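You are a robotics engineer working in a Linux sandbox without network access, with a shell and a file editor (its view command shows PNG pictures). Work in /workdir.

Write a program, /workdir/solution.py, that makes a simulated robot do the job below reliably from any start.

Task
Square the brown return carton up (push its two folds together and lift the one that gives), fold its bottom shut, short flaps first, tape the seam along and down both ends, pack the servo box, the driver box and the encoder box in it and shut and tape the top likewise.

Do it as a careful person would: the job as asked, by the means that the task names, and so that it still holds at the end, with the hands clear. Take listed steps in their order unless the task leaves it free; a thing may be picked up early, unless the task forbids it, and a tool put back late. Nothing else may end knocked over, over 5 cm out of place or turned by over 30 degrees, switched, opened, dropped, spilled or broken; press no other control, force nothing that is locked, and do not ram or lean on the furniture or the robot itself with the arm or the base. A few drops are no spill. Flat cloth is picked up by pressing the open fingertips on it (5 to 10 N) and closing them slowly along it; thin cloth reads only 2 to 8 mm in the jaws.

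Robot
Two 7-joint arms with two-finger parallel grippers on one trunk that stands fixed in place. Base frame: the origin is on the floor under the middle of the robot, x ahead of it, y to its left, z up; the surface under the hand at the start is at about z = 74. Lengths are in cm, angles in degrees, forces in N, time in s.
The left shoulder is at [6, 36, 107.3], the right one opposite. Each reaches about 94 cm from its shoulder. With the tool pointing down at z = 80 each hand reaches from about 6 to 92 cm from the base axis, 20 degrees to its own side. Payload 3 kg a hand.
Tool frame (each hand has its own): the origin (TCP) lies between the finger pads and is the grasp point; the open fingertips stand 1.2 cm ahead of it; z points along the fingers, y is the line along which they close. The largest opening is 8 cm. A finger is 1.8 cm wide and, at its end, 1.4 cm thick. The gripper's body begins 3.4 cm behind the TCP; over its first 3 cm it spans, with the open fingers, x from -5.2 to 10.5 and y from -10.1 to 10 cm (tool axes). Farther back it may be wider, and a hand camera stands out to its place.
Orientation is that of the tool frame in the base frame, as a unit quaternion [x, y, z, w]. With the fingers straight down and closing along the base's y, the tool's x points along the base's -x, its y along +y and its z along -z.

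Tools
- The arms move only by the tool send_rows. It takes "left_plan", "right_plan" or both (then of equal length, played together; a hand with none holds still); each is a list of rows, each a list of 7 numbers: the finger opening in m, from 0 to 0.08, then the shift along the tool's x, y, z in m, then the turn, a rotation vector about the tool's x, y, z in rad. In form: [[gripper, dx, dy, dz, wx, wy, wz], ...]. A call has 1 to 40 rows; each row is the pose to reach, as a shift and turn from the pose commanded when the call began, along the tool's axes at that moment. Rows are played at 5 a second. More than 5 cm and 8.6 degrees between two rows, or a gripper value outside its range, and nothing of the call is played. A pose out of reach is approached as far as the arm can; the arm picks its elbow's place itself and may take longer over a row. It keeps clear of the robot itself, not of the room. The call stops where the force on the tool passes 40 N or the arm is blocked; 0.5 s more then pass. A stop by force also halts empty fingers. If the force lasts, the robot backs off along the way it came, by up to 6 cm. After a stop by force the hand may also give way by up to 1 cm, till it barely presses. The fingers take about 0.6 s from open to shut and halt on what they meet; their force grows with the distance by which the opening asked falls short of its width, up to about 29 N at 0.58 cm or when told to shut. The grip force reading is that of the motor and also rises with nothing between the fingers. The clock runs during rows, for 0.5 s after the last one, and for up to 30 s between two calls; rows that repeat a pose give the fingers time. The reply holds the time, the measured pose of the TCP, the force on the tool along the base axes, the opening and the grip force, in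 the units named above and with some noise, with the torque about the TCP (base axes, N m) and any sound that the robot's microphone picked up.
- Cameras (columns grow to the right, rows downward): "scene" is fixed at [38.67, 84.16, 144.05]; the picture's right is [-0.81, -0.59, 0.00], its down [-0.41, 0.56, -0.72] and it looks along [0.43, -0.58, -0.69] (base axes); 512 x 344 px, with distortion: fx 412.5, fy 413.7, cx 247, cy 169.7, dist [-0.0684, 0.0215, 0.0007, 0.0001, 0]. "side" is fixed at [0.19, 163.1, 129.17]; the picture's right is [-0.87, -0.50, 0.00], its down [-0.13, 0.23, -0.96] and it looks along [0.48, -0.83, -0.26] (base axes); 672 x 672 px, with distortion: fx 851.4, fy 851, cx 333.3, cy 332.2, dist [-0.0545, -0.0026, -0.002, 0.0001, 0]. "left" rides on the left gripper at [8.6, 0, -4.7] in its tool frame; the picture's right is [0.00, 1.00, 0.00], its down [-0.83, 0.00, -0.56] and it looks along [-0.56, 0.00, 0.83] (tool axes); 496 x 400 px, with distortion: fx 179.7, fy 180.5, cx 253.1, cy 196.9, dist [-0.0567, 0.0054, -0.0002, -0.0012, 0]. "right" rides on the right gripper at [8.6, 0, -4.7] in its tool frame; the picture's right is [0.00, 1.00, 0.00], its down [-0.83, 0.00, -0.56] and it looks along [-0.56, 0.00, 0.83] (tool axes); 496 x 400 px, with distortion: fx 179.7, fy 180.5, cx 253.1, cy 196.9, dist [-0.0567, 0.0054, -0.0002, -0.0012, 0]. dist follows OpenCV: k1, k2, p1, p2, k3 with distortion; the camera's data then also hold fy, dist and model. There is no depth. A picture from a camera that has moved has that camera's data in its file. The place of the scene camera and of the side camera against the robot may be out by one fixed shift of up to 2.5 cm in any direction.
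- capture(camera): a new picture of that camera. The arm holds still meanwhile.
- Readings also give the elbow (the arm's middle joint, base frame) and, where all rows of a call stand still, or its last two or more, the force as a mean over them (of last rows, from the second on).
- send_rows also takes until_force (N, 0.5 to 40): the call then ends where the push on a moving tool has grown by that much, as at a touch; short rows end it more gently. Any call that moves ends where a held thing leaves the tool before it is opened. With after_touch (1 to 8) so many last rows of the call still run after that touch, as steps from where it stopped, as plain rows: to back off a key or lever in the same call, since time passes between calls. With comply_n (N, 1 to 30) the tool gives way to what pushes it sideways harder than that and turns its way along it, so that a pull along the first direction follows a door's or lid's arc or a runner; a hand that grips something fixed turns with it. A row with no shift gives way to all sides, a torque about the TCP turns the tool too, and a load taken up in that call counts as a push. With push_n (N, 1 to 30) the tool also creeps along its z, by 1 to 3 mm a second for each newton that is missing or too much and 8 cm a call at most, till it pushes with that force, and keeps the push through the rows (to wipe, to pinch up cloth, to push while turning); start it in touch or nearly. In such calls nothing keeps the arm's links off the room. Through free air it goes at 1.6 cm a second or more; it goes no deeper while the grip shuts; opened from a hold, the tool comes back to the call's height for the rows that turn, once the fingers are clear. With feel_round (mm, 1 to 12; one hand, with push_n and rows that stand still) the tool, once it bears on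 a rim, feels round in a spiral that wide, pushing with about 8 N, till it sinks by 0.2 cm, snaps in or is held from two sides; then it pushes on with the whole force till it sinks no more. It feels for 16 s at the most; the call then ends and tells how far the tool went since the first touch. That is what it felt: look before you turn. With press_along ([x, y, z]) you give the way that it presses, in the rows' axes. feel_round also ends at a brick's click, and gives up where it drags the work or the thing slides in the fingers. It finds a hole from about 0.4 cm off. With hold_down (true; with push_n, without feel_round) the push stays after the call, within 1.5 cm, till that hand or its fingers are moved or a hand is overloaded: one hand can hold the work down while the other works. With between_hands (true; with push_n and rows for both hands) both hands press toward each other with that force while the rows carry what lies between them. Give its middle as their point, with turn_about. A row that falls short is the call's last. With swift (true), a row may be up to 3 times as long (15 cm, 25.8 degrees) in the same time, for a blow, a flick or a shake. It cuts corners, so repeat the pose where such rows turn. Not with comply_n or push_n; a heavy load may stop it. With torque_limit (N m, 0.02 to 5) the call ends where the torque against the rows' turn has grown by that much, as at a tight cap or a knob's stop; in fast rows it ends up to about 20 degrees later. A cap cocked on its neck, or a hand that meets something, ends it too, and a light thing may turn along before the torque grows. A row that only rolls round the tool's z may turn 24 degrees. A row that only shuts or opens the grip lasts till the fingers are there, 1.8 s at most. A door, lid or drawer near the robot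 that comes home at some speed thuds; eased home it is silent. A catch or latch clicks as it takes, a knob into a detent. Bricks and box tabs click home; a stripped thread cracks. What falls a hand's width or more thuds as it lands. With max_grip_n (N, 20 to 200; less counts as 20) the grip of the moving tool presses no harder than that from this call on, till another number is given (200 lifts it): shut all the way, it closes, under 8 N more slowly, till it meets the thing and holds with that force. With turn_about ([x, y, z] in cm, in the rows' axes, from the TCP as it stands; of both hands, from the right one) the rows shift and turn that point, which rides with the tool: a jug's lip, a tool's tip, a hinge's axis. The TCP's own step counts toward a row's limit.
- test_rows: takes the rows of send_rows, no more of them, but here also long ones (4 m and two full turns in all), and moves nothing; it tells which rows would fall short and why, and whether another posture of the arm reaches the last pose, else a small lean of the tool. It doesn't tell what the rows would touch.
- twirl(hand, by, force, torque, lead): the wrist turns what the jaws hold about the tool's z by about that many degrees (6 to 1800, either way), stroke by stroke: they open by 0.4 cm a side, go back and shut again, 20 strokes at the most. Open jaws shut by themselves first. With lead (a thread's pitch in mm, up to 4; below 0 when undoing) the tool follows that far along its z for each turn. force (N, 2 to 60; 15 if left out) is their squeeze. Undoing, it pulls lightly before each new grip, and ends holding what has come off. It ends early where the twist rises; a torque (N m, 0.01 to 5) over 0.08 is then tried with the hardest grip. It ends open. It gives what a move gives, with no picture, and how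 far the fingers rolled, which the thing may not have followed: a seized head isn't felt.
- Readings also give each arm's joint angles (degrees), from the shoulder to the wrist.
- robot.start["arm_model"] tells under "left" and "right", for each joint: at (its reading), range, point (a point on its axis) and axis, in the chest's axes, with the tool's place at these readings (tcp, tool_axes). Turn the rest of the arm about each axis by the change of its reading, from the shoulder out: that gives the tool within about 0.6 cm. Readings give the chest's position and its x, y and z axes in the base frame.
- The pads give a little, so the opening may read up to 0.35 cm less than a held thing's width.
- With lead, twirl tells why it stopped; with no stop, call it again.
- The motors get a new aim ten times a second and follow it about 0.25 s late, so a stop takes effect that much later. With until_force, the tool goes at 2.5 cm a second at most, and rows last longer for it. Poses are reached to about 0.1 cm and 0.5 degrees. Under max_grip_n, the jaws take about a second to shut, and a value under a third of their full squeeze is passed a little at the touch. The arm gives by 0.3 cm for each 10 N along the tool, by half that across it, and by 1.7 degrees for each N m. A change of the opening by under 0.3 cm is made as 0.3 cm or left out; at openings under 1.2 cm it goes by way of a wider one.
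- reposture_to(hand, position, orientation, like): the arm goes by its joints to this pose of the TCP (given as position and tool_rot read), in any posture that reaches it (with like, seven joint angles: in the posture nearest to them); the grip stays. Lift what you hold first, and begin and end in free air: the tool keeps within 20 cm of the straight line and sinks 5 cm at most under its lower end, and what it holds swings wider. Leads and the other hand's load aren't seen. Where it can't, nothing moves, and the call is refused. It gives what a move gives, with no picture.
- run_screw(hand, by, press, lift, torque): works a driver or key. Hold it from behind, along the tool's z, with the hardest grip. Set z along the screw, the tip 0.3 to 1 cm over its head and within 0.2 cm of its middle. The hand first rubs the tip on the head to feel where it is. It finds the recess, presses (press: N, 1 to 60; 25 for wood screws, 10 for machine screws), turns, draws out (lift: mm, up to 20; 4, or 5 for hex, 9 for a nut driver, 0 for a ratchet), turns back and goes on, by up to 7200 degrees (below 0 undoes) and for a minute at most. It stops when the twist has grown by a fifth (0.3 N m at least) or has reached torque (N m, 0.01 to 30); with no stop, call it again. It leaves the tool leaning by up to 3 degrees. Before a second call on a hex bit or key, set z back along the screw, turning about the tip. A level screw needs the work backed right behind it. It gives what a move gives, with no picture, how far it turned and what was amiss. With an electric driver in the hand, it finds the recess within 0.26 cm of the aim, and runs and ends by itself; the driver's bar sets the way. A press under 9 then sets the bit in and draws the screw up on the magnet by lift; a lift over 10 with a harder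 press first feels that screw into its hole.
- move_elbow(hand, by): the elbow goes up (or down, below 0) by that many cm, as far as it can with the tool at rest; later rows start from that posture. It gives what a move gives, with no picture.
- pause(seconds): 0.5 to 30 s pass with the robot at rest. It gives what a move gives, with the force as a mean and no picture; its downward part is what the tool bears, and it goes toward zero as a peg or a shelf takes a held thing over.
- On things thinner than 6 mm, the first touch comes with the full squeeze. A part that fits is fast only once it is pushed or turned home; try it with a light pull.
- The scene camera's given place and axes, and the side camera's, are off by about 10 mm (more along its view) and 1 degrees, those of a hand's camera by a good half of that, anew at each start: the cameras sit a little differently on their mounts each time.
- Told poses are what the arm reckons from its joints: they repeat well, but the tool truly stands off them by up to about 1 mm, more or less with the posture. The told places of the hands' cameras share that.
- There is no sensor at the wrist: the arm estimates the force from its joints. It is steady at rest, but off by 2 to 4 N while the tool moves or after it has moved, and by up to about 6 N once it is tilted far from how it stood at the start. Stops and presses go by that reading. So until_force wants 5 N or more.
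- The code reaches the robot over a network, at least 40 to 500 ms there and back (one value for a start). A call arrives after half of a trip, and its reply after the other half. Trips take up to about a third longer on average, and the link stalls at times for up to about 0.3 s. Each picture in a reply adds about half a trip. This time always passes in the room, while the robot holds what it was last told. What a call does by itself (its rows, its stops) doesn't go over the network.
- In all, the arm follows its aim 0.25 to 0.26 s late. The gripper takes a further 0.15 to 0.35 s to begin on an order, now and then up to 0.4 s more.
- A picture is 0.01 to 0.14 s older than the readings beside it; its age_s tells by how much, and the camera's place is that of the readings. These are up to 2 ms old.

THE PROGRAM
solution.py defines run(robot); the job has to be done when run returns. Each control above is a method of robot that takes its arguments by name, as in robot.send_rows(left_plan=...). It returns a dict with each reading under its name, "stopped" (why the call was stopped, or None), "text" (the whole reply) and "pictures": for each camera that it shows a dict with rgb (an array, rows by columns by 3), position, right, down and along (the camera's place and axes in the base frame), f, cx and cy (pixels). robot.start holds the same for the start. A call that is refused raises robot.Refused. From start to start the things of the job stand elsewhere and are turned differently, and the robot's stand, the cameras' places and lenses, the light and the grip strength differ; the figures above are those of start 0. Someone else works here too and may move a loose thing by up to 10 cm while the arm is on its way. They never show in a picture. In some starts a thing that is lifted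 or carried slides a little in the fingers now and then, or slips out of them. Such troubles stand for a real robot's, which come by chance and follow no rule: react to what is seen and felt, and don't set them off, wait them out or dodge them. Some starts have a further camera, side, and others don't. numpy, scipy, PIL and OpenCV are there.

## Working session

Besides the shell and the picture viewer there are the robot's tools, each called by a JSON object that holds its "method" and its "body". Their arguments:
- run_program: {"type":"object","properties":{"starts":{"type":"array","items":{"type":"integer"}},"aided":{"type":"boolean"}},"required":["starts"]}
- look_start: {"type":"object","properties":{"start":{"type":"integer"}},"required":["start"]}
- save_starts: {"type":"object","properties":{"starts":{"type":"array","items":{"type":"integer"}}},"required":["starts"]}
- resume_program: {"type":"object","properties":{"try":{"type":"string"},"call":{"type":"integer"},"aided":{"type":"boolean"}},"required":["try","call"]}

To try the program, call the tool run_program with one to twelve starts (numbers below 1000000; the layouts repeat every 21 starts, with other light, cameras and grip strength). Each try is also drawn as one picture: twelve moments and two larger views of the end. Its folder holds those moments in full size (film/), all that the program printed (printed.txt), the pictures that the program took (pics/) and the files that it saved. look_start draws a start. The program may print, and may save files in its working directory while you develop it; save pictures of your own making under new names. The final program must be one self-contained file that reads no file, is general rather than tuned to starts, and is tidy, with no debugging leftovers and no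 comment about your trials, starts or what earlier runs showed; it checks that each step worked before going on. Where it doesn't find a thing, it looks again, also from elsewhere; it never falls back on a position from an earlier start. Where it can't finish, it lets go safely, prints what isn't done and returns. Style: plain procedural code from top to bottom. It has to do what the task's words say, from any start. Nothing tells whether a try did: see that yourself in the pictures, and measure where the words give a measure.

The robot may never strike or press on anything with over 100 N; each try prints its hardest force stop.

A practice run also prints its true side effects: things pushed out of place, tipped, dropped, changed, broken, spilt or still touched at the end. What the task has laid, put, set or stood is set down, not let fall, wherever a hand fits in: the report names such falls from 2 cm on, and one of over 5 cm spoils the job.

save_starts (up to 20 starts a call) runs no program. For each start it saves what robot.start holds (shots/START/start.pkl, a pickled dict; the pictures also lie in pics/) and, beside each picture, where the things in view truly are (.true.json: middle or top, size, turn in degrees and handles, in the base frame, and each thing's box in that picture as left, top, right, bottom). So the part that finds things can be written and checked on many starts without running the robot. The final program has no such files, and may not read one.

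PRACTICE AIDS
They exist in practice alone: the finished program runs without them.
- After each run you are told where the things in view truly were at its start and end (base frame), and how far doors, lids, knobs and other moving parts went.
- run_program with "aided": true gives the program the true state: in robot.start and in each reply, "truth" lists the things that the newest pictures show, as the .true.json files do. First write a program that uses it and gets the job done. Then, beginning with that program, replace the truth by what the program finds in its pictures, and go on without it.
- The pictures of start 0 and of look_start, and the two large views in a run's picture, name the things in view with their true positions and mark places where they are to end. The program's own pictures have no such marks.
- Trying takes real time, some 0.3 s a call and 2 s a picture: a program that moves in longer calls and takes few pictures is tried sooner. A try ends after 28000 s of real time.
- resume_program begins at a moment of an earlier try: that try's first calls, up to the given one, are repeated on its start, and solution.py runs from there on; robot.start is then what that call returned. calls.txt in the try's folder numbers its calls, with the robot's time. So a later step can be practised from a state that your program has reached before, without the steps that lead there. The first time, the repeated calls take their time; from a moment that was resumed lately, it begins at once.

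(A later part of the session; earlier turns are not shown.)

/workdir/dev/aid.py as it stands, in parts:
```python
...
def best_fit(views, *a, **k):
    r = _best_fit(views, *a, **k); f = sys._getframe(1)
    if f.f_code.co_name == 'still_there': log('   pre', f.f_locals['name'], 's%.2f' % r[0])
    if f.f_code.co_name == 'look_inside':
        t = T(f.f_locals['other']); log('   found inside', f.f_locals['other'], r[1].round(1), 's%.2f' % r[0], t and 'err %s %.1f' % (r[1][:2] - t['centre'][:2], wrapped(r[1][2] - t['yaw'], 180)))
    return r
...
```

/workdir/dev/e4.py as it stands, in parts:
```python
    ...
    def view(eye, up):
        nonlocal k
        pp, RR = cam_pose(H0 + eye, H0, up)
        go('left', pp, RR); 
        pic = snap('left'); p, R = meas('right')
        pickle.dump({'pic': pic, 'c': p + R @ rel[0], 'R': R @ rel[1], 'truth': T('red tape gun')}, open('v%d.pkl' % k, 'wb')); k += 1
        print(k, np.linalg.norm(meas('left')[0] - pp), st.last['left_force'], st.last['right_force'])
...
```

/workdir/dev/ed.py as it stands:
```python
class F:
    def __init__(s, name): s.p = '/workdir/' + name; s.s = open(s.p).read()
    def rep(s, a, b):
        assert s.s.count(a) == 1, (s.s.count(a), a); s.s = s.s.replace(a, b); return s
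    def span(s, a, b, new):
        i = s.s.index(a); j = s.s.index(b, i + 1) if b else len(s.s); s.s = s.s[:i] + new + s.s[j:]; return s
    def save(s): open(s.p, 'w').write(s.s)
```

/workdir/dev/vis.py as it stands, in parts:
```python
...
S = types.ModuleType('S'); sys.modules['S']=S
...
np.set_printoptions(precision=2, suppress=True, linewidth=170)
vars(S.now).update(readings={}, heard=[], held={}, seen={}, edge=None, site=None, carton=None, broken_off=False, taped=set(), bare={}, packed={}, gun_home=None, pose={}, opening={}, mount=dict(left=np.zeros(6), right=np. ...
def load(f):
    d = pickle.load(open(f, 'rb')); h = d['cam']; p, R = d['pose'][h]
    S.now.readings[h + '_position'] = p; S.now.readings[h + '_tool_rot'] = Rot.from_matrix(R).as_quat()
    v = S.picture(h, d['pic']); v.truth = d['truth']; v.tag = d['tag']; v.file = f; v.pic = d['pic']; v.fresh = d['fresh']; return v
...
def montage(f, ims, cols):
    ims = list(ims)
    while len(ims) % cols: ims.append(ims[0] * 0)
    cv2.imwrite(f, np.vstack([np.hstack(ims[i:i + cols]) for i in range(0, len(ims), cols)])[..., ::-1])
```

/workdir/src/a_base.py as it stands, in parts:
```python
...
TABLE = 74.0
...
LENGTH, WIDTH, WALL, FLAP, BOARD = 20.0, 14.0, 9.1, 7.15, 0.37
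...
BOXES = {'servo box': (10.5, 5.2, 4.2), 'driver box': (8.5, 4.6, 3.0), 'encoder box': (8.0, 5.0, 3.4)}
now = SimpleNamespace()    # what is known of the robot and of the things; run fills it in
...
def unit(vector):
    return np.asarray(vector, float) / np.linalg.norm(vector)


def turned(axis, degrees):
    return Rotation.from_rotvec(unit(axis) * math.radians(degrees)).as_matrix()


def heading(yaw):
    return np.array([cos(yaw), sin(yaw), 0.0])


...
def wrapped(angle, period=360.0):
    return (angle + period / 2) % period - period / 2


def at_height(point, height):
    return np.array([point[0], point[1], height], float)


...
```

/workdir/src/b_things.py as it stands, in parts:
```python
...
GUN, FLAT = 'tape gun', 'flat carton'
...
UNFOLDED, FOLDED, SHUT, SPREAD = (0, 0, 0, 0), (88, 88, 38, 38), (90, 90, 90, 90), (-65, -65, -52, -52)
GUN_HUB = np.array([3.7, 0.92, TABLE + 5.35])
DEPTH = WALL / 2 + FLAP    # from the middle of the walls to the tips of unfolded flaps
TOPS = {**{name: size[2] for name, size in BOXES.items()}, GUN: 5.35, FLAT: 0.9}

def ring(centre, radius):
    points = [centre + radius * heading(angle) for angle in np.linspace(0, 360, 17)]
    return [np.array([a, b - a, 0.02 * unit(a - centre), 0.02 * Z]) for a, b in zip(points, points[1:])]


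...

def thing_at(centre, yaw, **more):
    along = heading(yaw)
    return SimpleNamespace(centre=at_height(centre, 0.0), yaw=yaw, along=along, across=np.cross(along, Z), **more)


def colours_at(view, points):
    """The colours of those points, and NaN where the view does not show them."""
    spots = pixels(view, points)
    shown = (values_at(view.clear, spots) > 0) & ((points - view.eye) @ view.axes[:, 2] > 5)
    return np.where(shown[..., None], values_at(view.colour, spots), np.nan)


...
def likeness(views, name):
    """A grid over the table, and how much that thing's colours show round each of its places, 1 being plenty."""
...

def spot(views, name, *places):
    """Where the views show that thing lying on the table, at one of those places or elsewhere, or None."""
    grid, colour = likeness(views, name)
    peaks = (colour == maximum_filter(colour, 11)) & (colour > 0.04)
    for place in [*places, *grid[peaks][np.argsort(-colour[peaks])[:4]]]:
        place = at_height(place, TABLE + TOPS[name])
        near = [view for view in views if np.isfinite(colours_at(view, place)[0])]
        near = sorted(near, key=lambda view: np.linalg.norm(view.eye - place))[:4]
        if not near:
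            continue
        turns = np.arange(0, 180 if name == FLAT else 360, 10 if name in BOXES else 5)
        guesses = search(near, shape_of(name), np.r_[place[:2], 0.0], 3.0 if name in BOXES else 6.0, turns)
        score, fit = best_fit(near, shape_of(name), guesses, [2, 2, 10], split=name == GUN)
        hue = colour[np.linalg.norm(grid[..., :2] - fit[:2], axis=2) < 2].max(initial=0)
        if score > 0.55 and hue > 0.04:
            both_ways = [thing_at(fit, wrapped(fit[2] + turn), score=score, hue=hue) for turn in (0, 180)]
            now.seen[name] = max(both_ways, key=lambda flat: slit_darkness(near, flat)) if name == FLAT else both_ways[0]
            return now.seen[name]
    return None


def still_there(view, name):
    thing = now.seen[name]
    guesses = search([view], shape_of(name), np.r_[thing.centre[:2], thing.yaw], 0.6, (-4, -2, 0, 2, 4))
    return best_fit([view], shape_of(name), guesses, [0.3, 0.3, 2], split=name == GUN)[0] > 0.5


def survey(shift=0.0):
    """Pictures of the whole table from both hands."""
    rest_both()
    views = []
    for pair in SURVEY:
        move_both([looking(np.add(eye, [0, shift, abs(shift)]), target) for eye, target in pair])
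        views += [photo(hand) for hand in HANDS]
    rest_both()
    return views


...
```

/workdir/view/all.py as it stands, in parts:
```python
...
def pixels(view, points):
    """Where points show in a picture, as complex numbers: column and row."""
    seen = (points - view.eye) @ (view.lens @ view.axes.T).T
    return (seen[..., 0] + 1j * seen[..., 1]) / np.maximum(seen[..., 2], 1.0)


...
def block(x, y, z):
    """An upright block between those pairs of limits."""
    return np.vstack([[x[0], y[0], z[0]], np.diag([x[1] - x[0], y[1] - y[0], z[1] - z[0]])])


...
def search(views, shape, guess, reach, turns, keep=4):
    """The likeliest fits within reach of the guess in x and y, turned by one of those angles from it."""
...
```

{"method": "resume_program", "body": {"try": "079_start119", "call": 271, "aided": true}}

```text
start 119: the program ran to its end; ended at 826 s after 44 calls; force stops 0; side effects: none; picture: runs/080_start119/film.png
truly, at the start (base frame, cm): brown return carton middle [74.4, 26.5, 74.2], turned -102.0 degrees; servo box middle [82.9, 61.6, 76.1], turned 24.0 degrees; brown return carton inside top [70.5, 27.3, 81.3], turned -102.0 degrees; driver box middle [77.1, 45.1, 75.5], turned 27.0 degrees; encoder box middle [81.8, -26.1, 75.7], turned -163.0 degrees; brown return carton right bottom flap middle [63.4, 11.4, 74.4], turned to -0.0 degrees (shut 90.0, open 0.0); brown return carton left bottom flap middle [67.4, 31.0, 74.8], turned to 0.0 degrees (shut 90.0, open 0.0); brown return carton back bottom flap middle [63.6, 14.4, 75.1], turned to 0.0 degrees (shut 90.0, open 0.0); brown return carton front bottom flap middle [66.5, 28.1, 74.2], turned to 0.0 degrees (shut 90.0, open 0.0); brown return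 carton back wall middle [71.6, 12.8, 75.1], turned to 178.0 degrees (shut 90.0, open 0.0); brown return carton left wall middle [75.0, 29.4, 74.8], turned to 2.0 degrees (shut 90.0, open 0.0); brown return carton back top flap middle [79.6, 11.1, 75.1], turned to 0.0 degrees (shut 90.0, open 0.0); red tape gun middle [83.2, -5.1, 76.9], turned -2.0 degrees; brown return carton left top flap middle [82.6, 27.9, 74.8], turned to 0.0 degrees (shut 90.0, open 0.0)
truly, at the end (base frame, cm): brown return carton middle [75.0, 13.9, 78.7], turned -93.0 degrees; servo box middle [68.6, 20.4, 76.8], turned -3.0 degrees; brown return carton inside top [67.8, 14.2, 74.8], turned -93.0 degrees; driver box middle [66.9, 57.9, 75.5], turned 0.0 degrees; encoder box middle [81.8, -26.1, 75.7], turned -163.0 degrees; brown return carton left top flap middle [68.3, 27.4, 84.1], turned to -71.0 degrees (shut 90.0, open 0.0); brown return carton right top flap middle [67.3, 0.3, 84.0], turned to -72.5 degrees (shut 90.0, open 0.0); brown return carton left wall middle [68.3, 24.1, 78.7], turned to 87.3 degrees (shut 90.0, open 0.0); brown return carton right wall middle [67.3, 3.7, 78.7], turned to 87.3 degrees (shut 90.0, open 0.0); brown return carton back top flap middle [57.8, 14.1, 85.5], turned to -51.5 degrees (shut 90.0, open 0.0); brown return carton left bottom flap middle [68.3, 20.5, 74.6], turned to 90.0 degrees (shut 90.0, open 0.0); brown return carton right bottom flap middle [67.3, 7.3, 74.6], turned to 91.2 degrees (shut 90.0, open 0.0); brown return carton back wall middle [60.6, 13.9, 78.7], turned to 92.7 degrees (shut 90.0, open 0.0); brown return carton front top flap middle [77.7, 13.7, 85.6], turned to -49.0 degrees (shut 90.0, open 0.0)
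truly, parts that move: brown return carton right bottom flap turns from 90 (shut) to 0 (open) degrees: -0 at the start, -0 to 155.8 on the way, 91.2 at the end; brown return carton left bottom flap turns from 90 (shut) to 0 (open) degrees: 0 at the start, 0 to 156.2 on the way, 90 at the end; brown return carton back bottom flap turns from 90 (shut) to 0 (open) degrees: 0 at the start, 0 to 90.4 on the way, 90.3 at the end; brown return carton front bottom flap turns from 90 (shut) to 0 (open) degrees: 0 at the start, 0 to 90.5 on the way, 90.3 at the end; brown return carton back wall turns from 90 (shut) to 0 (open) degrees: 178 at the start, 45 to 178 on the way, 92.7 at the end; brown return carton left wall turns from 90 (shut) to 0 (open) degrees: 2 at the start, 2 to 135 on the way, 87.3 at the end; brown return carton back top flap turns from 90 (shut) to 0 (open) degrees: 0 at the start, -100.7 to 2.3 on the way, -51.5 at the end; brown return carton left top flap turns from 90 (shut) to 0 (open) degrees: 0 at the start, -134.8 to 0 on the way, -71 at the end
DONE
```

```bash
cd /workdir; dev/lg 60 | grep -v 'rest'
```

```text
251 carton_views:699 L57.8,28.6,104.1 F2,-1,1 R56.3,1.7,104.1 F-1,-0,-1 q16,7,20 | C75.0,14.5,78.7_y-93_t90 bb=90 bt=-52 fb=90 ft=-49 lb=91 lt=-71 lw=87 rb=91  
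   carton top [67.97 14.57] 87 sh-2 s0.71 [-73 -72 -49 -50] err [0.16 0.02] -0.0 true [-71, -72, -49, -52]
255 look_down:621 L81.8,68.6,92.8 F1,-1,1 |   
257 look_down:621 L84.9,61.9,91.7 F1,-1,1 | lw=87  
   found servo box [91.17 64.28] 23 s0.84 err [0.07 0.28] -0.6
259 drag_box:807 L87.7,63.2,80.8 F2,-2,-2 o1.51 |   
260 drag_box:808 L87.7,63.2,79.6 F0,-1,0 o1.51 |   touch@10
261 drag_box:810 L81.1,61.0,79.6 F3,-0,2 o1.51 | lb=91 [servo_85.7,62.2,76.1_y25_t0]  
262 look_down:621 L81.4,64.4,90.9 F1,-1,1 |   
264 look_down:621 L82.8,61.5,90.5 F1,-0,-0 |   
   found servo box [85.74 62.44] 24 s0.88 err [0.04 0.24] -0.7
266 pick_up:774 L85.3,62.3,82.1 F1,-0,-1 o7.40 |   
   pre servo box s0.72
268 pick_up:777 L85.4,62.3,77.0 F2,-1,1 o7.40 | lb=91  
269 pick_up:779 L85.4,62.3,77.1 F1,-1,1 o5.13 | [servo_85.7,62.4,76.1_y24_t0]  
   grip left 20.9
270 put_down:792 L68.8,69.5,82.3 F2,-1,-3 o5.13 | [servo_68.6,69.5,81.3_y169_t4]  
271 put_down:792 L67.5,70.1,78.5 F1,-0,-2 o5.13 | [servo_67.2,70.0,77.5_y180_t0]  
272 put_down:793 L67.5,70.0,77.2 F2,0,-2 o5.13 | [servo_67.2,70.0,76.2_y180_t0]  
273 release:786 L67.5,70.0,77.3 F2,0,1 o7.45 | [servo_67.2,70.0,76.1_y180_t0]  
274 put_down:795 L67.5,70.0,85.3 F2,-0,1 o7.45 |   
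275 look_down:621 L67.1,70.2,89.3 F1,-2,-1 |   
277 look_down:621 L67.1,69.8,89.4 F1,-1,1 |   
   found servo box [66.99 69.84] 180 s0.62 err [-0.21 -0.16] -0.2
279 pick_up:774 L67.2,69.9,83.3 F0,-0,1 o7.40 |   
   pre servo box s0.79
281 pick_up:777 L67.2,69.9,78.3 F2,1,0 o7.40 |   
282 pick_up:779 L67.2,69.9,78.3 F1,-0,3 o5.13 | [servo_67.2,69.8,76.1_y180_t0]  
   grip left 21.1
283 pack:913 L67.2,69.8,79.2 F2,1,-3 o5.12 | [servo_67.2,69.8,77.0_y180_t0]  
284 pack:914 L68.4,20.8,93.2 F1,-1,-3 o5.12 | bb=90 fb=90 lb=91 lw=87 [servo_68.5,21.6,91.1_y2_t21]  
285 pack:914 L68.4,19.4,93.2 F1,-0,-5 o5.12 | [servo_68.5,20.3,91.1_y-3_t22]  
286 pack:915 L68.5,19.4,79.7 F-0,0,3 o5.12 | lb=90 [servo_68.6,20.2,77.7_y-3_t22]  
287 release:786 L68.5,19.4,79.7 F1,-2,0 o5.81 | C75.0,13.8,78.7_y-93_t90 [servo_68.6,20.4,76.8_y-3_t0]  
288 pack:919 L68.3,19.0,82.4 F1,-0,-1 o5.81 | C75.0,13.9,78.7_y-93_t90  
289 pack:920 L68.2,19.1,94.4 F2,-0,-1 o5.81 |   
290 look_down:621 L69.3,12.1,95.9 F1,0,-0 |   
292 look_down:621 L67.6,14.7,96.9 F2,0,1 |   
   found inside servo box [ 68.8  20.6 356.8] s0.88 err [0.17 0.16] -0.2
#### 13 experiment t=826
```

```bash
cd /workdir; ls runs/058_start1/ | grep look | tail -8 | tr '\n' ' '; sed -n '/^18[3-9] /p' runs/058_start1/log.txt | cut -c1-200; ls runs/058_start1/film | tr '\n' ' '
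```

```text
look_137_survey_left.pkl look_138_survey_right.pkl look_139_survey_left.pkl look_140_survey_right.pkl look_141_survey_left.pkl look_142_survey_right.pkl look_143_survey_left.pkl look_144_survey_right.pkl 183 rest:225 L58.1,45.9,106.0 F0,-1,1 q-32,-2,22 | sw17.8,0.3  
184 raise_elbow:216 L58.0,46.0,106.0 F0,-1,0 R66.0,-24.0,104.1 F-1,1,-4 o2.21 q-41,10,54 | sw17.8,0.4  
185 put_down:744 R77.5,-12.5,84.9 F-1,-1,1 o0.00 q-7,51,32 | sw12.6,-7.0 thud stopped in row 12 (right hand): the held thing left the tool; the commanded pose is now the measured one
186 rest:225 | sw11.9,-7.2  
187 rest:225 R56.0,-17.9,106.0 F0,0,1 q-37,-4,56 | [red t_77.2,-18.6,76.7_y41_t176]  
188 raise_elbow:216 L58.0,46.0,106.0 F1,0,0 R56.0,-18.0,106.0 F-1,1,-0 | t_77.1,-18.5,76.7_y41_t176]  
189 carton_views:676 L57.3,31.5,110.2 F3,1,1 R57.4,4.5,110.3 F-1,-1,0 |   
00_0s.png 01_25s.png 02_63s.png 03_102s.png 04_129s.png 05_170s.png 06_220s.png 07_274s.png 08_345s.png 09_496s.png 10_614s.png 11_739s.png 
```

```bash
cd /workdir; ls runs/058_start1/ | grep 'look.*tape' | tr '\n' ' '; python3 - <<'EOF'
import glob,pickle,cv2,numpy as np
fs=[f for f in sorted(glob.glob('/workdir/runs/058_start1/look_*right.pkl'))]
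sel=[]
for f in fs:
    d=pickle.load(open(f,'rb'))
    if d['call']>187 and len(sel)<60: sel.append((f,d))
print([(f[-22:-4],d['call']) for f,d in sel[:10]])
ims=[d['pic']['rgb'] for f,d in sel if 'tape' in f][:2]
up=[pickle.load(open(f,'rb'))['pic']['rgb'] for f in fs if 'tape' in f][:1]
cv2.imwrite('/workdir/view/g.png',np.hstack([cv2.resize((255*(i/255.)**.7).astype(np.uint8),None,fx=1.2,fy=1.2) for i in up+ims])[...,::-1])
EOF
```

```text
look_017_tape_right.pkl look_018_tape_right.pkl look_019_tape_right.pkl look_020_tape_right.pkl look_035_tape_right.pkl look_036_tape_right.pkl look_045_tape_right.pkl look_046_tape_right.pkl [('k_044_bottom_right', 191), ('ook_045_tape_right', 194), ('ook_046_tape_right', 196), ('k_048_survey_right', 200), ('k_050_survey_right', 203), ('k_052_survey_right', 206), ('k_054_survey_right', 209), ('k_056_survey_right', 212), ('k_058_survey_right', 215), ('k_060_survey_right', 221)]
```

View /workdir/view/g.png

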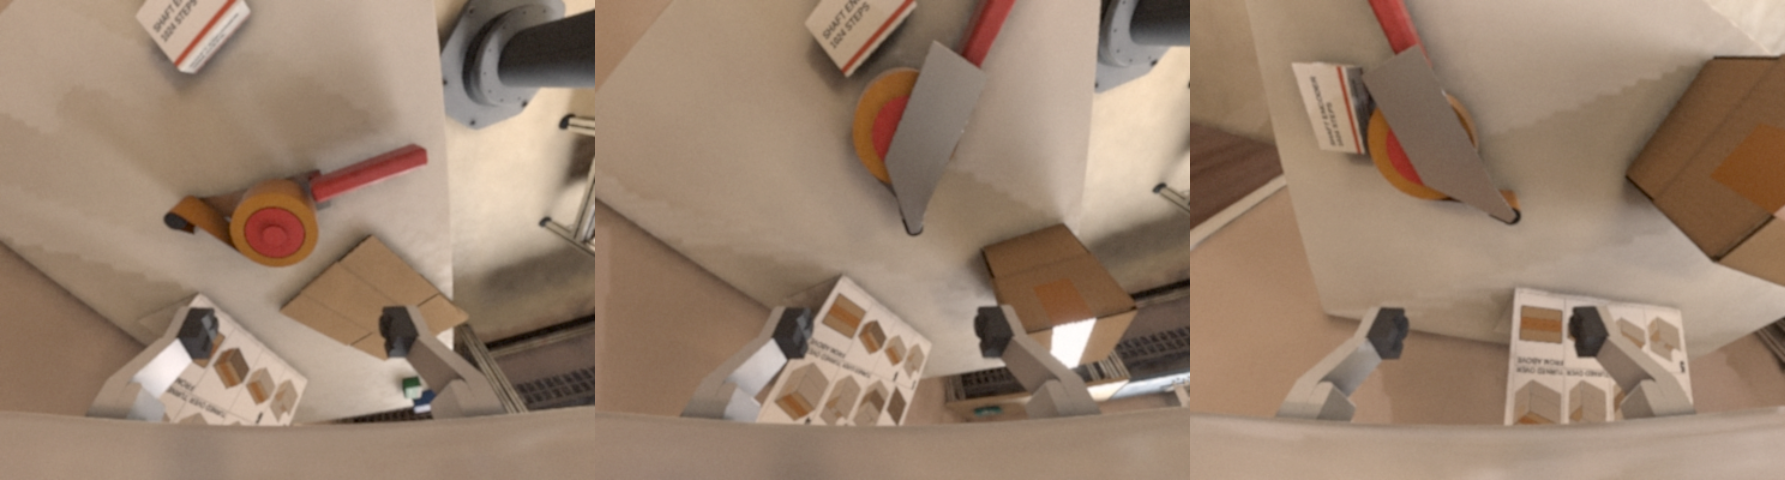

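```bash
cd /workdir; cat > dev/t7.py <<'EOF'
exec(open('dev/vis.py').read())
run='runs/058_start1'
d=pickle.load(open(run+'/look_045_tape_right.pkl','rb')); S.now.mount.update(d['mount'])
vs=[load(run+'/look_04%d_tape_right.pkl'%i) for i in (5,6)]
t=vs[0].truth['red tape gun']; print(t)
c=np.array(t['centre']); A=S.turned(S.Z,t['yaw'])
us,ws=np.arange(-18,18,.05),np.arange(10,-10,-.05)
ims=[]
for v in vs:
  for h in (79.5,):
    P=S.at_height(c,h)+us[None,:,None]*A[:,0]+ws[:,None,None]*A[:,1]
    z=S.pixels(v,P); im=cv2.remap(v.rgb,z.real.astype('f'),z.imag.astype('f'),cv2.INTER_CUBIC); im=np.clip(255*(np.maximum(im,0)/255)**.6,0,255).astype(np.uint8).copy()
    for u in range(-16,17,2): cv2.line(im,(int((u+18)*20),0),(int((u+18)*20),400),(0,255,255) if u==0 else (0,120,120),1)
    for w in range(-8,9,2): cv2.line(im,(0,int((10-w)*20)),(720,int((10-w)*20)),(0,255,255) if w==0 else (0,120,120),1)
    ims.append(im)
montage('view/g.png',ims,2)
EOF
python3 dev/t7.py
```

```text
{'name': 'red tape gun', 'centre': [76.7, -18.2, 76.7], 'size': [30.7, 12.5, 5.8], 'yaw': 41.0, 'tilt': 175, 'foot_top_z': [72.6, 80.9], 'handles': [[68.5, -23.0, 76.1]]}
```

View /workdir/view/g.png

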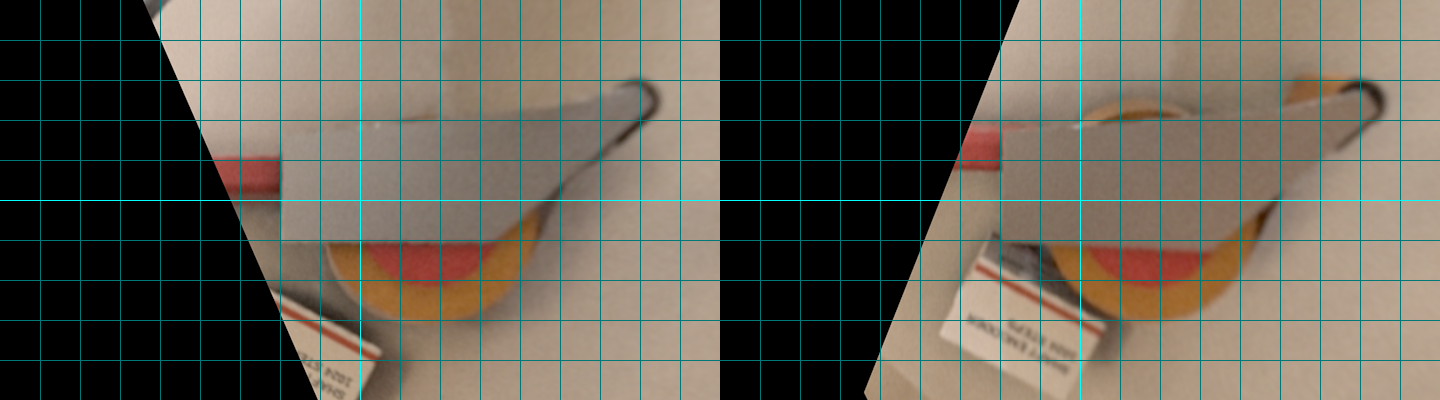

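```bash
cd /workdir; cp -r src dev/src_ctx9a; cat > /tmp/e.py <<'EOF'
exec(open('/workdir/dev/ed.py').read())
f = F('src/b_things.py')
f.rep('''GUN_HUB = np.array([3.7, 0.92, TABLE + 5.35])
''', '''GUN_PLATE = [(8.0, 4.1), (-4.0, 3.7), (-4.0, -2.1), (6.7, -2.2), (14.6, 4.3)]    # on top when the gun is toppled
''')
f.span('def ring(', 'def thing_at(', '''def strokes(points, height):
    """Thin blocks that stand for an edge through those points."""
    points = [at_height(point, height) for point in points]
    return [np.array([a, b - a, 0.02 * unit(np.cross(b - a, Z)), 0.02 * Z]) for a, b in zip(points, points[1:])]


def ring(x, y, radius, angles):
    return strokes([[x, y, 0] + radius * heading(angle) for angle in angles], TABLE + TOPS[GUN])


def size_of(name, toppled):
    length, width, height = BOXES[name]
    return (length, height, width) if toppled else (length, width, height)


def shape_of(name, toppled=False, ground=TABLE):
    """A thing as it lies at the start, or toppled: the gun on its other side, a box on a long side."""
    if name == GUN and toppled:
        blocks = [block((-15.25, -4.0), (0.78, 2.82), (TABLE + 0.9, TABLE + 3.2))]
        blocks += strokes(GUN_PLATE, TABLE + 5.5) + ring(3.7, -0.92, 5.35, range(195, 346, 25))
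    elif name == GUN:
        blocks = [block((-15.25, -2.5), (-2.82, -0.78), (TABLE + 1.75, TABLE + 4.05))]
        blocks += ring(3.7, 0.92, 3.62, np.linspace(0, 360, 17)) + ring(3.7, 0.92, 5.35, np.linspace(0, 360, 17))
    elif name == FLAT:
        blocks = [block(np.array([-0.5, 0.5]) * (LENGTH + WIDTH), (-DEPTH, DEPTH), (TABLE, TABLE + TOPS[name]))]
    else:
        length, width, height = size_of(name, toppled)
        ends, top = (-length / 2, length / 2), ground + height
        bottom = ground if ground == TABLE else top - 0.02    # inside the carton only its lid shows
        stripe = block(ends, (-0.43 * width, -0.335 * width), (top, top + 0.02))
        blocks = [block(ends, (-width / 2, width / 2), (bottom, top))] + ([] if toppled else [stripe])
    return lambda: blocks


def ways_to_lie(name):
    return (False, True) if name in now.fallen else (False,)


''')
f.span('def spot(', 'def survey(', '''def spot(views, name, *places):
    """Where the views show that thing lying on the table, at one of those places or elsewhere, or None."""
    def fitted(toppled):
        shape = shape_of(name, toppled)
        turns = np.arange(0, 180 if name == FLAT else 360, 10 if name in BOXES else 5)
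        guesses = search(near, shape, np.r_[place[:2], 0.0], 3.0 if name in BOXES else 6.0, turns)
        return *best_fit(near, shape, guesses, [2, 2, 10], split=name == GUN), toppled

    grid, colour = likeness(views, name)
    peaks = (colour == maximum_filter(colour, 11)) & (colour > 0.04)
    for place in [*places, *grid[peaks][np.argsort(-colour[peaks])[:4]]]:
        place = at_height(place, TABLE + TOPS[name])
        near = [view for view in views if np.isfinite(colours_at(view, place)[0])]
        near = sorted(near, key=lambda view: np.linalg.norm(view.eye - place))[:4]
        if not near:
            continue
        score, fit, toppled = max(map(fitted, ways_to_lie(name)), key=lambda found: found[0])
        hue = colour[np.linalg.norm(grid[..., :2] - fit[:2], axis=2) < 2].max(initial=0)
        if score > 0.55 and hue > 0.04:
            both_ways = [thing_at(fit, wrapped(fit[2] + turn), score=score, toppled=toppled) for turn in (0, 180)]
            now.seen[name] = max(both_ways, key=partial(slit_darkness, near)) if name == FLAT else both_ways[0]
            return now.seen[name]
    return None


def still_there(view, name):
    thing = now.seen[name]
    shape = shape_of(name, thing.toppled)
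    guesses = search([view], shape, np.r_[thing.centre[:2], thing.yaw], 0.6, (-4, -2, 0, 2, 4))
    return best_fit([view], shape, guesses, [0.3, 0.3, 2], split=name == GUN and not thing.toppled)[0] > 0.45


''')
f.save()
EOF
python3 /tmp/e.py; sed -i 's/gun_home=None, pose={}/gun_home=None, fallen=set(), pose={}/' dev/vis.py; cat > dev/t7.py <<'EOF'
exec(open('dev/vis.py').read())
run='runs/058_start1'
d=pickle.load(open(run+'/look_045_tape_right.pkl','rb')); S.now.mount.update(d['mount']); S.now.edge=d['edge']; print(d['edge'])
S.now.fallen={S.GUN}
bf=S.best_fit
def best(*a,**k):
    r=bf(*a,**k); print('   ',round(r[0],2),r[1]); return r
S.best_fit=best
for vs in ([load(run+'/look_04%d_tape_right.pkl'%i) for i in (5,6)], [load(f) for f in sorted(glob.glob(run+'/look_0[45]*survey*'))[:12]], [load(run+'/look_03%d_tape_right.pkl'%i) for i in (5,6)]):
    t=S.spot(vs,S.GUN); print(t and (t.centre,t.yaw,t.score,t.toppled))
    g,c=S.likeness(vs,S.GUN); print(c[np.linalg.norm(g[...,:2]-[76.7,-18.2],axis=2)<2].max())
EOF
python3 dev/t7.py
```

```text
58.809035011429636
    0.02 [ 79.35 -12.71 264.13]
    0.65 [ 76.7  -18.15  40.81]
(array([ 76.7 , -18.15,   0.  ]), np.float64(40.80843180037493), np.float64(0.6501009870164485), True)
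0.07963747237286833
    0.23 [ 73.19 -18.67  15.47]
    0.28 [ 73.37 -19.83  41.02]
    0.1 [ 80.44 -12.57 239.11]
    0.71 [ 75.99 -18.02  39.18]
(array([ 75.99, -18.02,   0.  ]), np.float64(39.181096985149), np.float64(0.7146427166418157), True)
0.09476935453349071
    0.77 [85.45 -7.51 -0.62]
    0.26 [85.5  -7.   19.61]
(array([85.45, -7.51,  0.  ]), np.float64(-0.6182691249896095), np.float64(0.7705965917448363), False)
0.033453962153889495
```

```bash
cd /workdir; cat > dev/t7.py <<'EOF'
exec(open('dev/vis.py').read())
for run in sorted(glob.glob('runs/07[49]*')):
    fs=sorted(glob.glob(run+'/look_*inside*')); out=[]
    for a,b in zip(fs[::2],fs[1::2]):
        d=pickle.load(open(a,'rb')); S.now.mount.update(d['mount']); S.now.edge=d['edge']
        vs=[load(a),load(b)]; t=vs[1].truth['brown return carton']; yaw=t['yaw']+180
        c=S.thing_at(np.array(t['centre'])-7.18*np.cross(S.heading(yaw),S.Z),yaw); r=[]
        for n in S.BOXES:
            g,col=S.likeness(vs,n); rel=g-c.centre
            m=(abs(rel@c.along)<9)&(abs(rel@c.across)<5)
            tt=vs[1].truth.get(n); ins=tt and np.linalg.norm(np.array(tt['centre'][:2])-c.centre[:2])<9
            r.append('%s%.0f'%('*' if ins else '',100*col[m].max()))
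        out.append(','.join(r))
    print(run[-3:],'  '.join(out))
EOF
python3 dev/t7.py
```

```text
107 *28,0,0  *27,*33,0  *33,*32,*65
108 0,0,1  0,0,5  *26,0,0  *25,*34,0  *32,*31,*53
109 *27,0,2  *28,*37,6  *30,*32,*19
110 
111 *29,0,3
112 *29,0,1  *28,*36,6  *32,*33,*49
113 *30,0,3
114 *29,0,2  *29,*35,0  *36,*32,*65
115 *27,0,0  *27,*35,1  *34,*30,*40
116 *27,0,1  *28,*33,1  *31,*30,*46
117 *30,0,1  *31,*36,1  *34,*33,*56
118 *28,0,9  *28,*36,14  *32,*34,*30
119 
120 *29,0,0  *29,*36,4  *30,*31,*59
121 *26,1,1  *26,*35,2  *38,*32,*18
122 *29,0,1  *28,*36,4  *30,*33,*48
123 *25,0,0  *25,*33,0  *32,*32,*46
124 *28,0,2  *26,*34,1  *35,*31,*37
125 *26,0,2  *27,*35,1  *30,*33,*51
126 *28,0,3  *27,*36,2  *31,*33,*51
```

```bash
cd /workdir && wc -l src/*.py && cat src/a_base.py
```

```text
  242 src/a_base.py
  102 src/b_look.py
  119 src/b_model.py
  305 src/b_things.py
  816 src/c_job.py
 1584 total
"""Squares up the return carton, tapes its bottom, packs the three boxes and tapes its top.

Lengths are in cm, angles in degrees, forces in N; places are in the base frame.
A pose is a pair: the place of the TCP and the matrix of the tool's axes.
"""
import itertools
import math
from functools import partial
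from types import SimpleNamespace

import cv2
import numpy as np
from scipy.ndimage import map_coordinates, maximum_filter
from scipy.optimize import least_squares
from scipy.spatial.transform import Rotation

X, Y, Z = np.eye(3)
HANDS = ('left', 'right')
SIDE = {'left': 1, 'right': -1}
SHOULDER = {'left': np.array([6.0, 36.0, 107.3]), 'right': np.array([6.0, -36.0, 107.3])}
REST = {'left': np.array([58.0, 46.0, 106.0]), 'right': np.array([56.0, -18.0, 106.0])}
DOWN = np.diag([-1.0, 1.0, -1.0])
TIP = 1.2                # the fingertips stand this far ahead of the TCP
FINGER_WIDTH, FINGER_THICKNESS = 1.8, 1.4
TABLE = 74.0
SITE_Y = 18.0            # both hands reach the work here

# The carton: hinge to hinge, and the thickness of its board.
LENGTH, WIDTH, WALL, FLAP, BOARD = 20.0, 14.0, 9.1, 7.15, 0.37
# Height of the long flaps' hinges; those of the short flaps lie one board lower.
RIM = {'bottom': TABLE + 16.2, 'top': TABLE + 9.3}
FLOOR = TABLE + 0.8
BOXES = {'servo box': (10.5, 5.2, 4.2), 'driver box': (8.5, 4.6, 3.0), 'encoder box': (8.0, 5.0, 3.4)}

now = SimpleNamespace()    # what is known of the robot and of the things; run fills it in


class Trouble(Exception):
    """A step did not work."""


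# ------------------------------------------------------------------ geometry

def sin(degrees):
    return math.sin(math.radians(degrees))


def cos(degrees):
    return math.cos(math.radians(degrees))


def unit(vector):
    return np.asarray(vector, float) / np.linalg.norm(vector)


def turned(axis, degrees):
    return Rotation.from_rotvec(unit(axis) * math.radians(degrees)).as_matrix()


def heading(yaw):
    return np.array([cos(yaw), sin(yaw), 0.0])


def yaw_of(vector):
    return math.degrees(math.atan2(vector[1], vector[0]))


def wrapped(angle, period=360.0):
    return (angle + period / 2) % period - period / 2


def at_height(point, height):
    return np.array([point[0], point[1], height], float)


def tool_axes(fingers, camera_side):
    z = unit(fingers)
    x = unit(camera_side - z * (camera_side @ z))
    return np.column_stack([x, np.cross(z, x), z])


def leaning(wrist_side, lean, camera_side):
    """Tool axes with the fingers down and the wrist leaning over toward wrist_side."""
    return tool_axes(-Z * cos(lean) - wrist_side * sin(lean), camera_side)


def tips_at(point, axes):
    return point - TIP * axes[:, 2], axes


def shifted(pose, shift):
    return pose[0] + shift, pose[1]


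def lean_and_spin(hand, pose, wrist=-45.0):
    """Splits the tool's turn into a lean and a spin about the vertical, with the last joint near that angle."""
    turn = Rotation.from_matrix(pose[1] @ DOWN)
    _, _, z, w = turn.as_quat()
    near = yaw_of(pose[0] - SHOULDER[hand]) + wrist * SIDE[hand]
    spin = near + wrapped(2 * math.degrees(math.atan2(z, w)) - near)
    return (turn * Rotation.from_rotvec(-Z * math.radians(spin))).as_rotvec(), spin


def stretch(hand, pose):
    """How far the wrist is from the shoulder, 1 being about as far as the arm reaches."""
    flange = pose[0] - 21.0 * pose[1][:, 2] - SHOULDER[hand]
    along = flange @ pose[1][:, 2]
    return math.hypot(np.linalg.norm(flange - along * pose[1][:, 2]) - 8.8, along) / 69.5


def within_reach(hand, pose):
    wrist = SIDE[hand] * (lean_and_spin(hand, pose)[1] - yaw_of(pose[0] - 21.0 * pose[1][:, 2] - SHOULDER[hand]))
    return stretch(hand, pose) < 1 and -198 < wrist < 108


def drawn_in(hand, pose):
    """That pose, brought toward the shoulder if it is too far from it."""
    while stretch(hand, pose) > 1.01:
        pose = shifted(pose, 0.5 * unit(SHOULDER[hand] - pose[0]))
    return pose


# ------------------------------------------------------------------ motion

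def take(reply):
    """Keeps the readings and the sounds of a reply."""
    now.readings.update(reply)
    for line in reply['text'].splitlines():
        if line.startswith('heard:'):
            now.heard += [sound.strip() for sound in line[6:].split(',')]
    return reply


def measured(hand):
    return (np.array(now.readings[hand + '_position'], float),
            Rotation.from_quat(now.readings[hand + '_tool_rot']).as_matrix())


def force(hand):
    return np.array(now.readings[hand + '_force'], float)


def corners(hand, poses):
    """Place, lean and spin, as one vector, of the present pose and of each of the given ones."""
    lean, spin = lean_and_spin(hand, now.pose[hand], now.readings[hand + '_joint angles'][6])
    vectors = [np.r_[now.pose[hand][0], lean, spin]]
    for pose in poses:
        lean, within_range = lean_and_spin(hand, pose)
        change = wrapped(within_range - spin)
        spin = spin + change if abs(change) < 30 else within_range
        vectors.append(np.r_[pose[0], lean, spin])
    return np.array(vectors)


def follow(step=4.0, turn=8.0, until_force=None, **waypoints):
    """Moves the named hands together through their lists of poses; tells whether a touch ended it."""
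    ways = {hand: corners(hand, poses) for hand, poses in waypoints.items()}
    legs = np.diff(list(ways.values()), axis=1)
    turns = np.degrees(np.linalg.norm(legs[..., 3:6], axis=2)) + abs(legs[..., 6])
    counts = np.maximum(np.linalg.norm(legs[..., :3], axis=2) / step, turns / turn).max(axis=0)
    counts = np.maximum(1, np.ceil(counts - 1e-6)).astype(int)
    paths = {}
    for hand, way in ways.items():
        rows = np.vstack([np.linspace(way[i], way[i + 1], count + 1)[1:] for i, count in enumerate(counts)])
        paths[hand] = [(row[:3], Rotation.from_rotvec(row[3:6]).as_matrix() @ turned(Z, row[6]) @ DOWN) for row in rows]
    options = {'until_force': until_force} if until_force else {}
    for first in range(0, counts.sum(), 40):
        plans = {}
        for hand, path in paths.items():
            place, axes = now.pose[hand]
            plans[hand + '_plan'] = [
                [now.opening[hand] / 100, *map(float, axes.T @ (pose[0] - place) / 100),
                 *map(float, Rotation.from_matrix(axes.T @ pose[1]).as_rotvec())] for pose in path[first:first + 40]]
            now.pose[hand] = path[first:first + 40][-1]
        stopped = take(now.robot.send_rows(**plans, **options))['stopped']
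        short = [hand for hand in paths if np.linalg.norm(measured(hand)[0] - now.pose[hand][0]) > 2.0]
        if stopped or short:
            now.pose.update({hand: measured(hand) for hand in paths})
            if until_force and stopped:
                return True
            raise Trouble(stopped or 'the %s hand fell short of its place' % short[0])
    return False


def move(hand, *poses, **options):
    return follow(**{hand: poses}, **options)


def move_both(*pairs, **options):
    follow(left=[pair[0] for pair in pairs], right=[pair[1] for pair in pairs], **options)


def both_shifted(pair, shift):
    return [shifted(pose, shift) for pose in pair]


def set_jaws(hand, opening, max_grip=200):
    now.opening[hand] = opening
    take(now.robot.send_rows(**{hand + '_plan': [[opening / 100, 0, 0, 0, 0, 0, 0]] * 2}, max_grip_n=max_grip))
    return now.readings[hand + '_opening']


def over_the_top(hand, pose, height):
    """Waypoints: straight up, across at that height or more, and down to the pose."""
    now.pose[hand] = measured(hand)
    return [drawn_in(hand, (at_height(place, max(place[2], height)), axes)) for place, axes in (now.pose[hand], pose)] + [pose]


def travel(hand, pose, height=102.0):
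    move(hand, *over_the_top(hand, pose, height))


def travel_both(pair, height=102.0):
    follow(**{hand: over_the_top(hand, pose, height) for hand, pose in zip(HANDS, pair)})


def raise_elbow(hand):
    """Brings an elbow that has strayed to one side back over the arm."""
    joints = now.readings[hand + '_joint angles']
    if abs(joints[2]) < 20:
        return
    bearing = yaw_of(now.pose[hand][0] - SHOULDER[hand])
    like = [bearing, 25.0, 0.0, 95.0, 0.0, 60.0, SIDE[hand] * (lean_and_spin(hand, now.pose[hand])[1] - bearing)]
    try:
        take(now.robot.reposture_to(hand=hand, position=now.pose[hand][0].tolist(), like=like,
                                    orientation=Rotation.from_matrix(now.pose[hand][1]).as_quat().tolist()))
    except now.robot.Refused:
        return
    now.pose[hand] = measured(hand)


def rest(hand):
    now.opening[hand] = 8.0
    travel(hand, (REST[hand], DOWN))
    raise_elbow(hand)


def rest_both():
    now.opening.update(left=8.0, right=8.0)
    travel_both([(REST[hand], DOWN) for hand in HANDS])
    for hand in HANDS:
        raise_elbow(hand)
```

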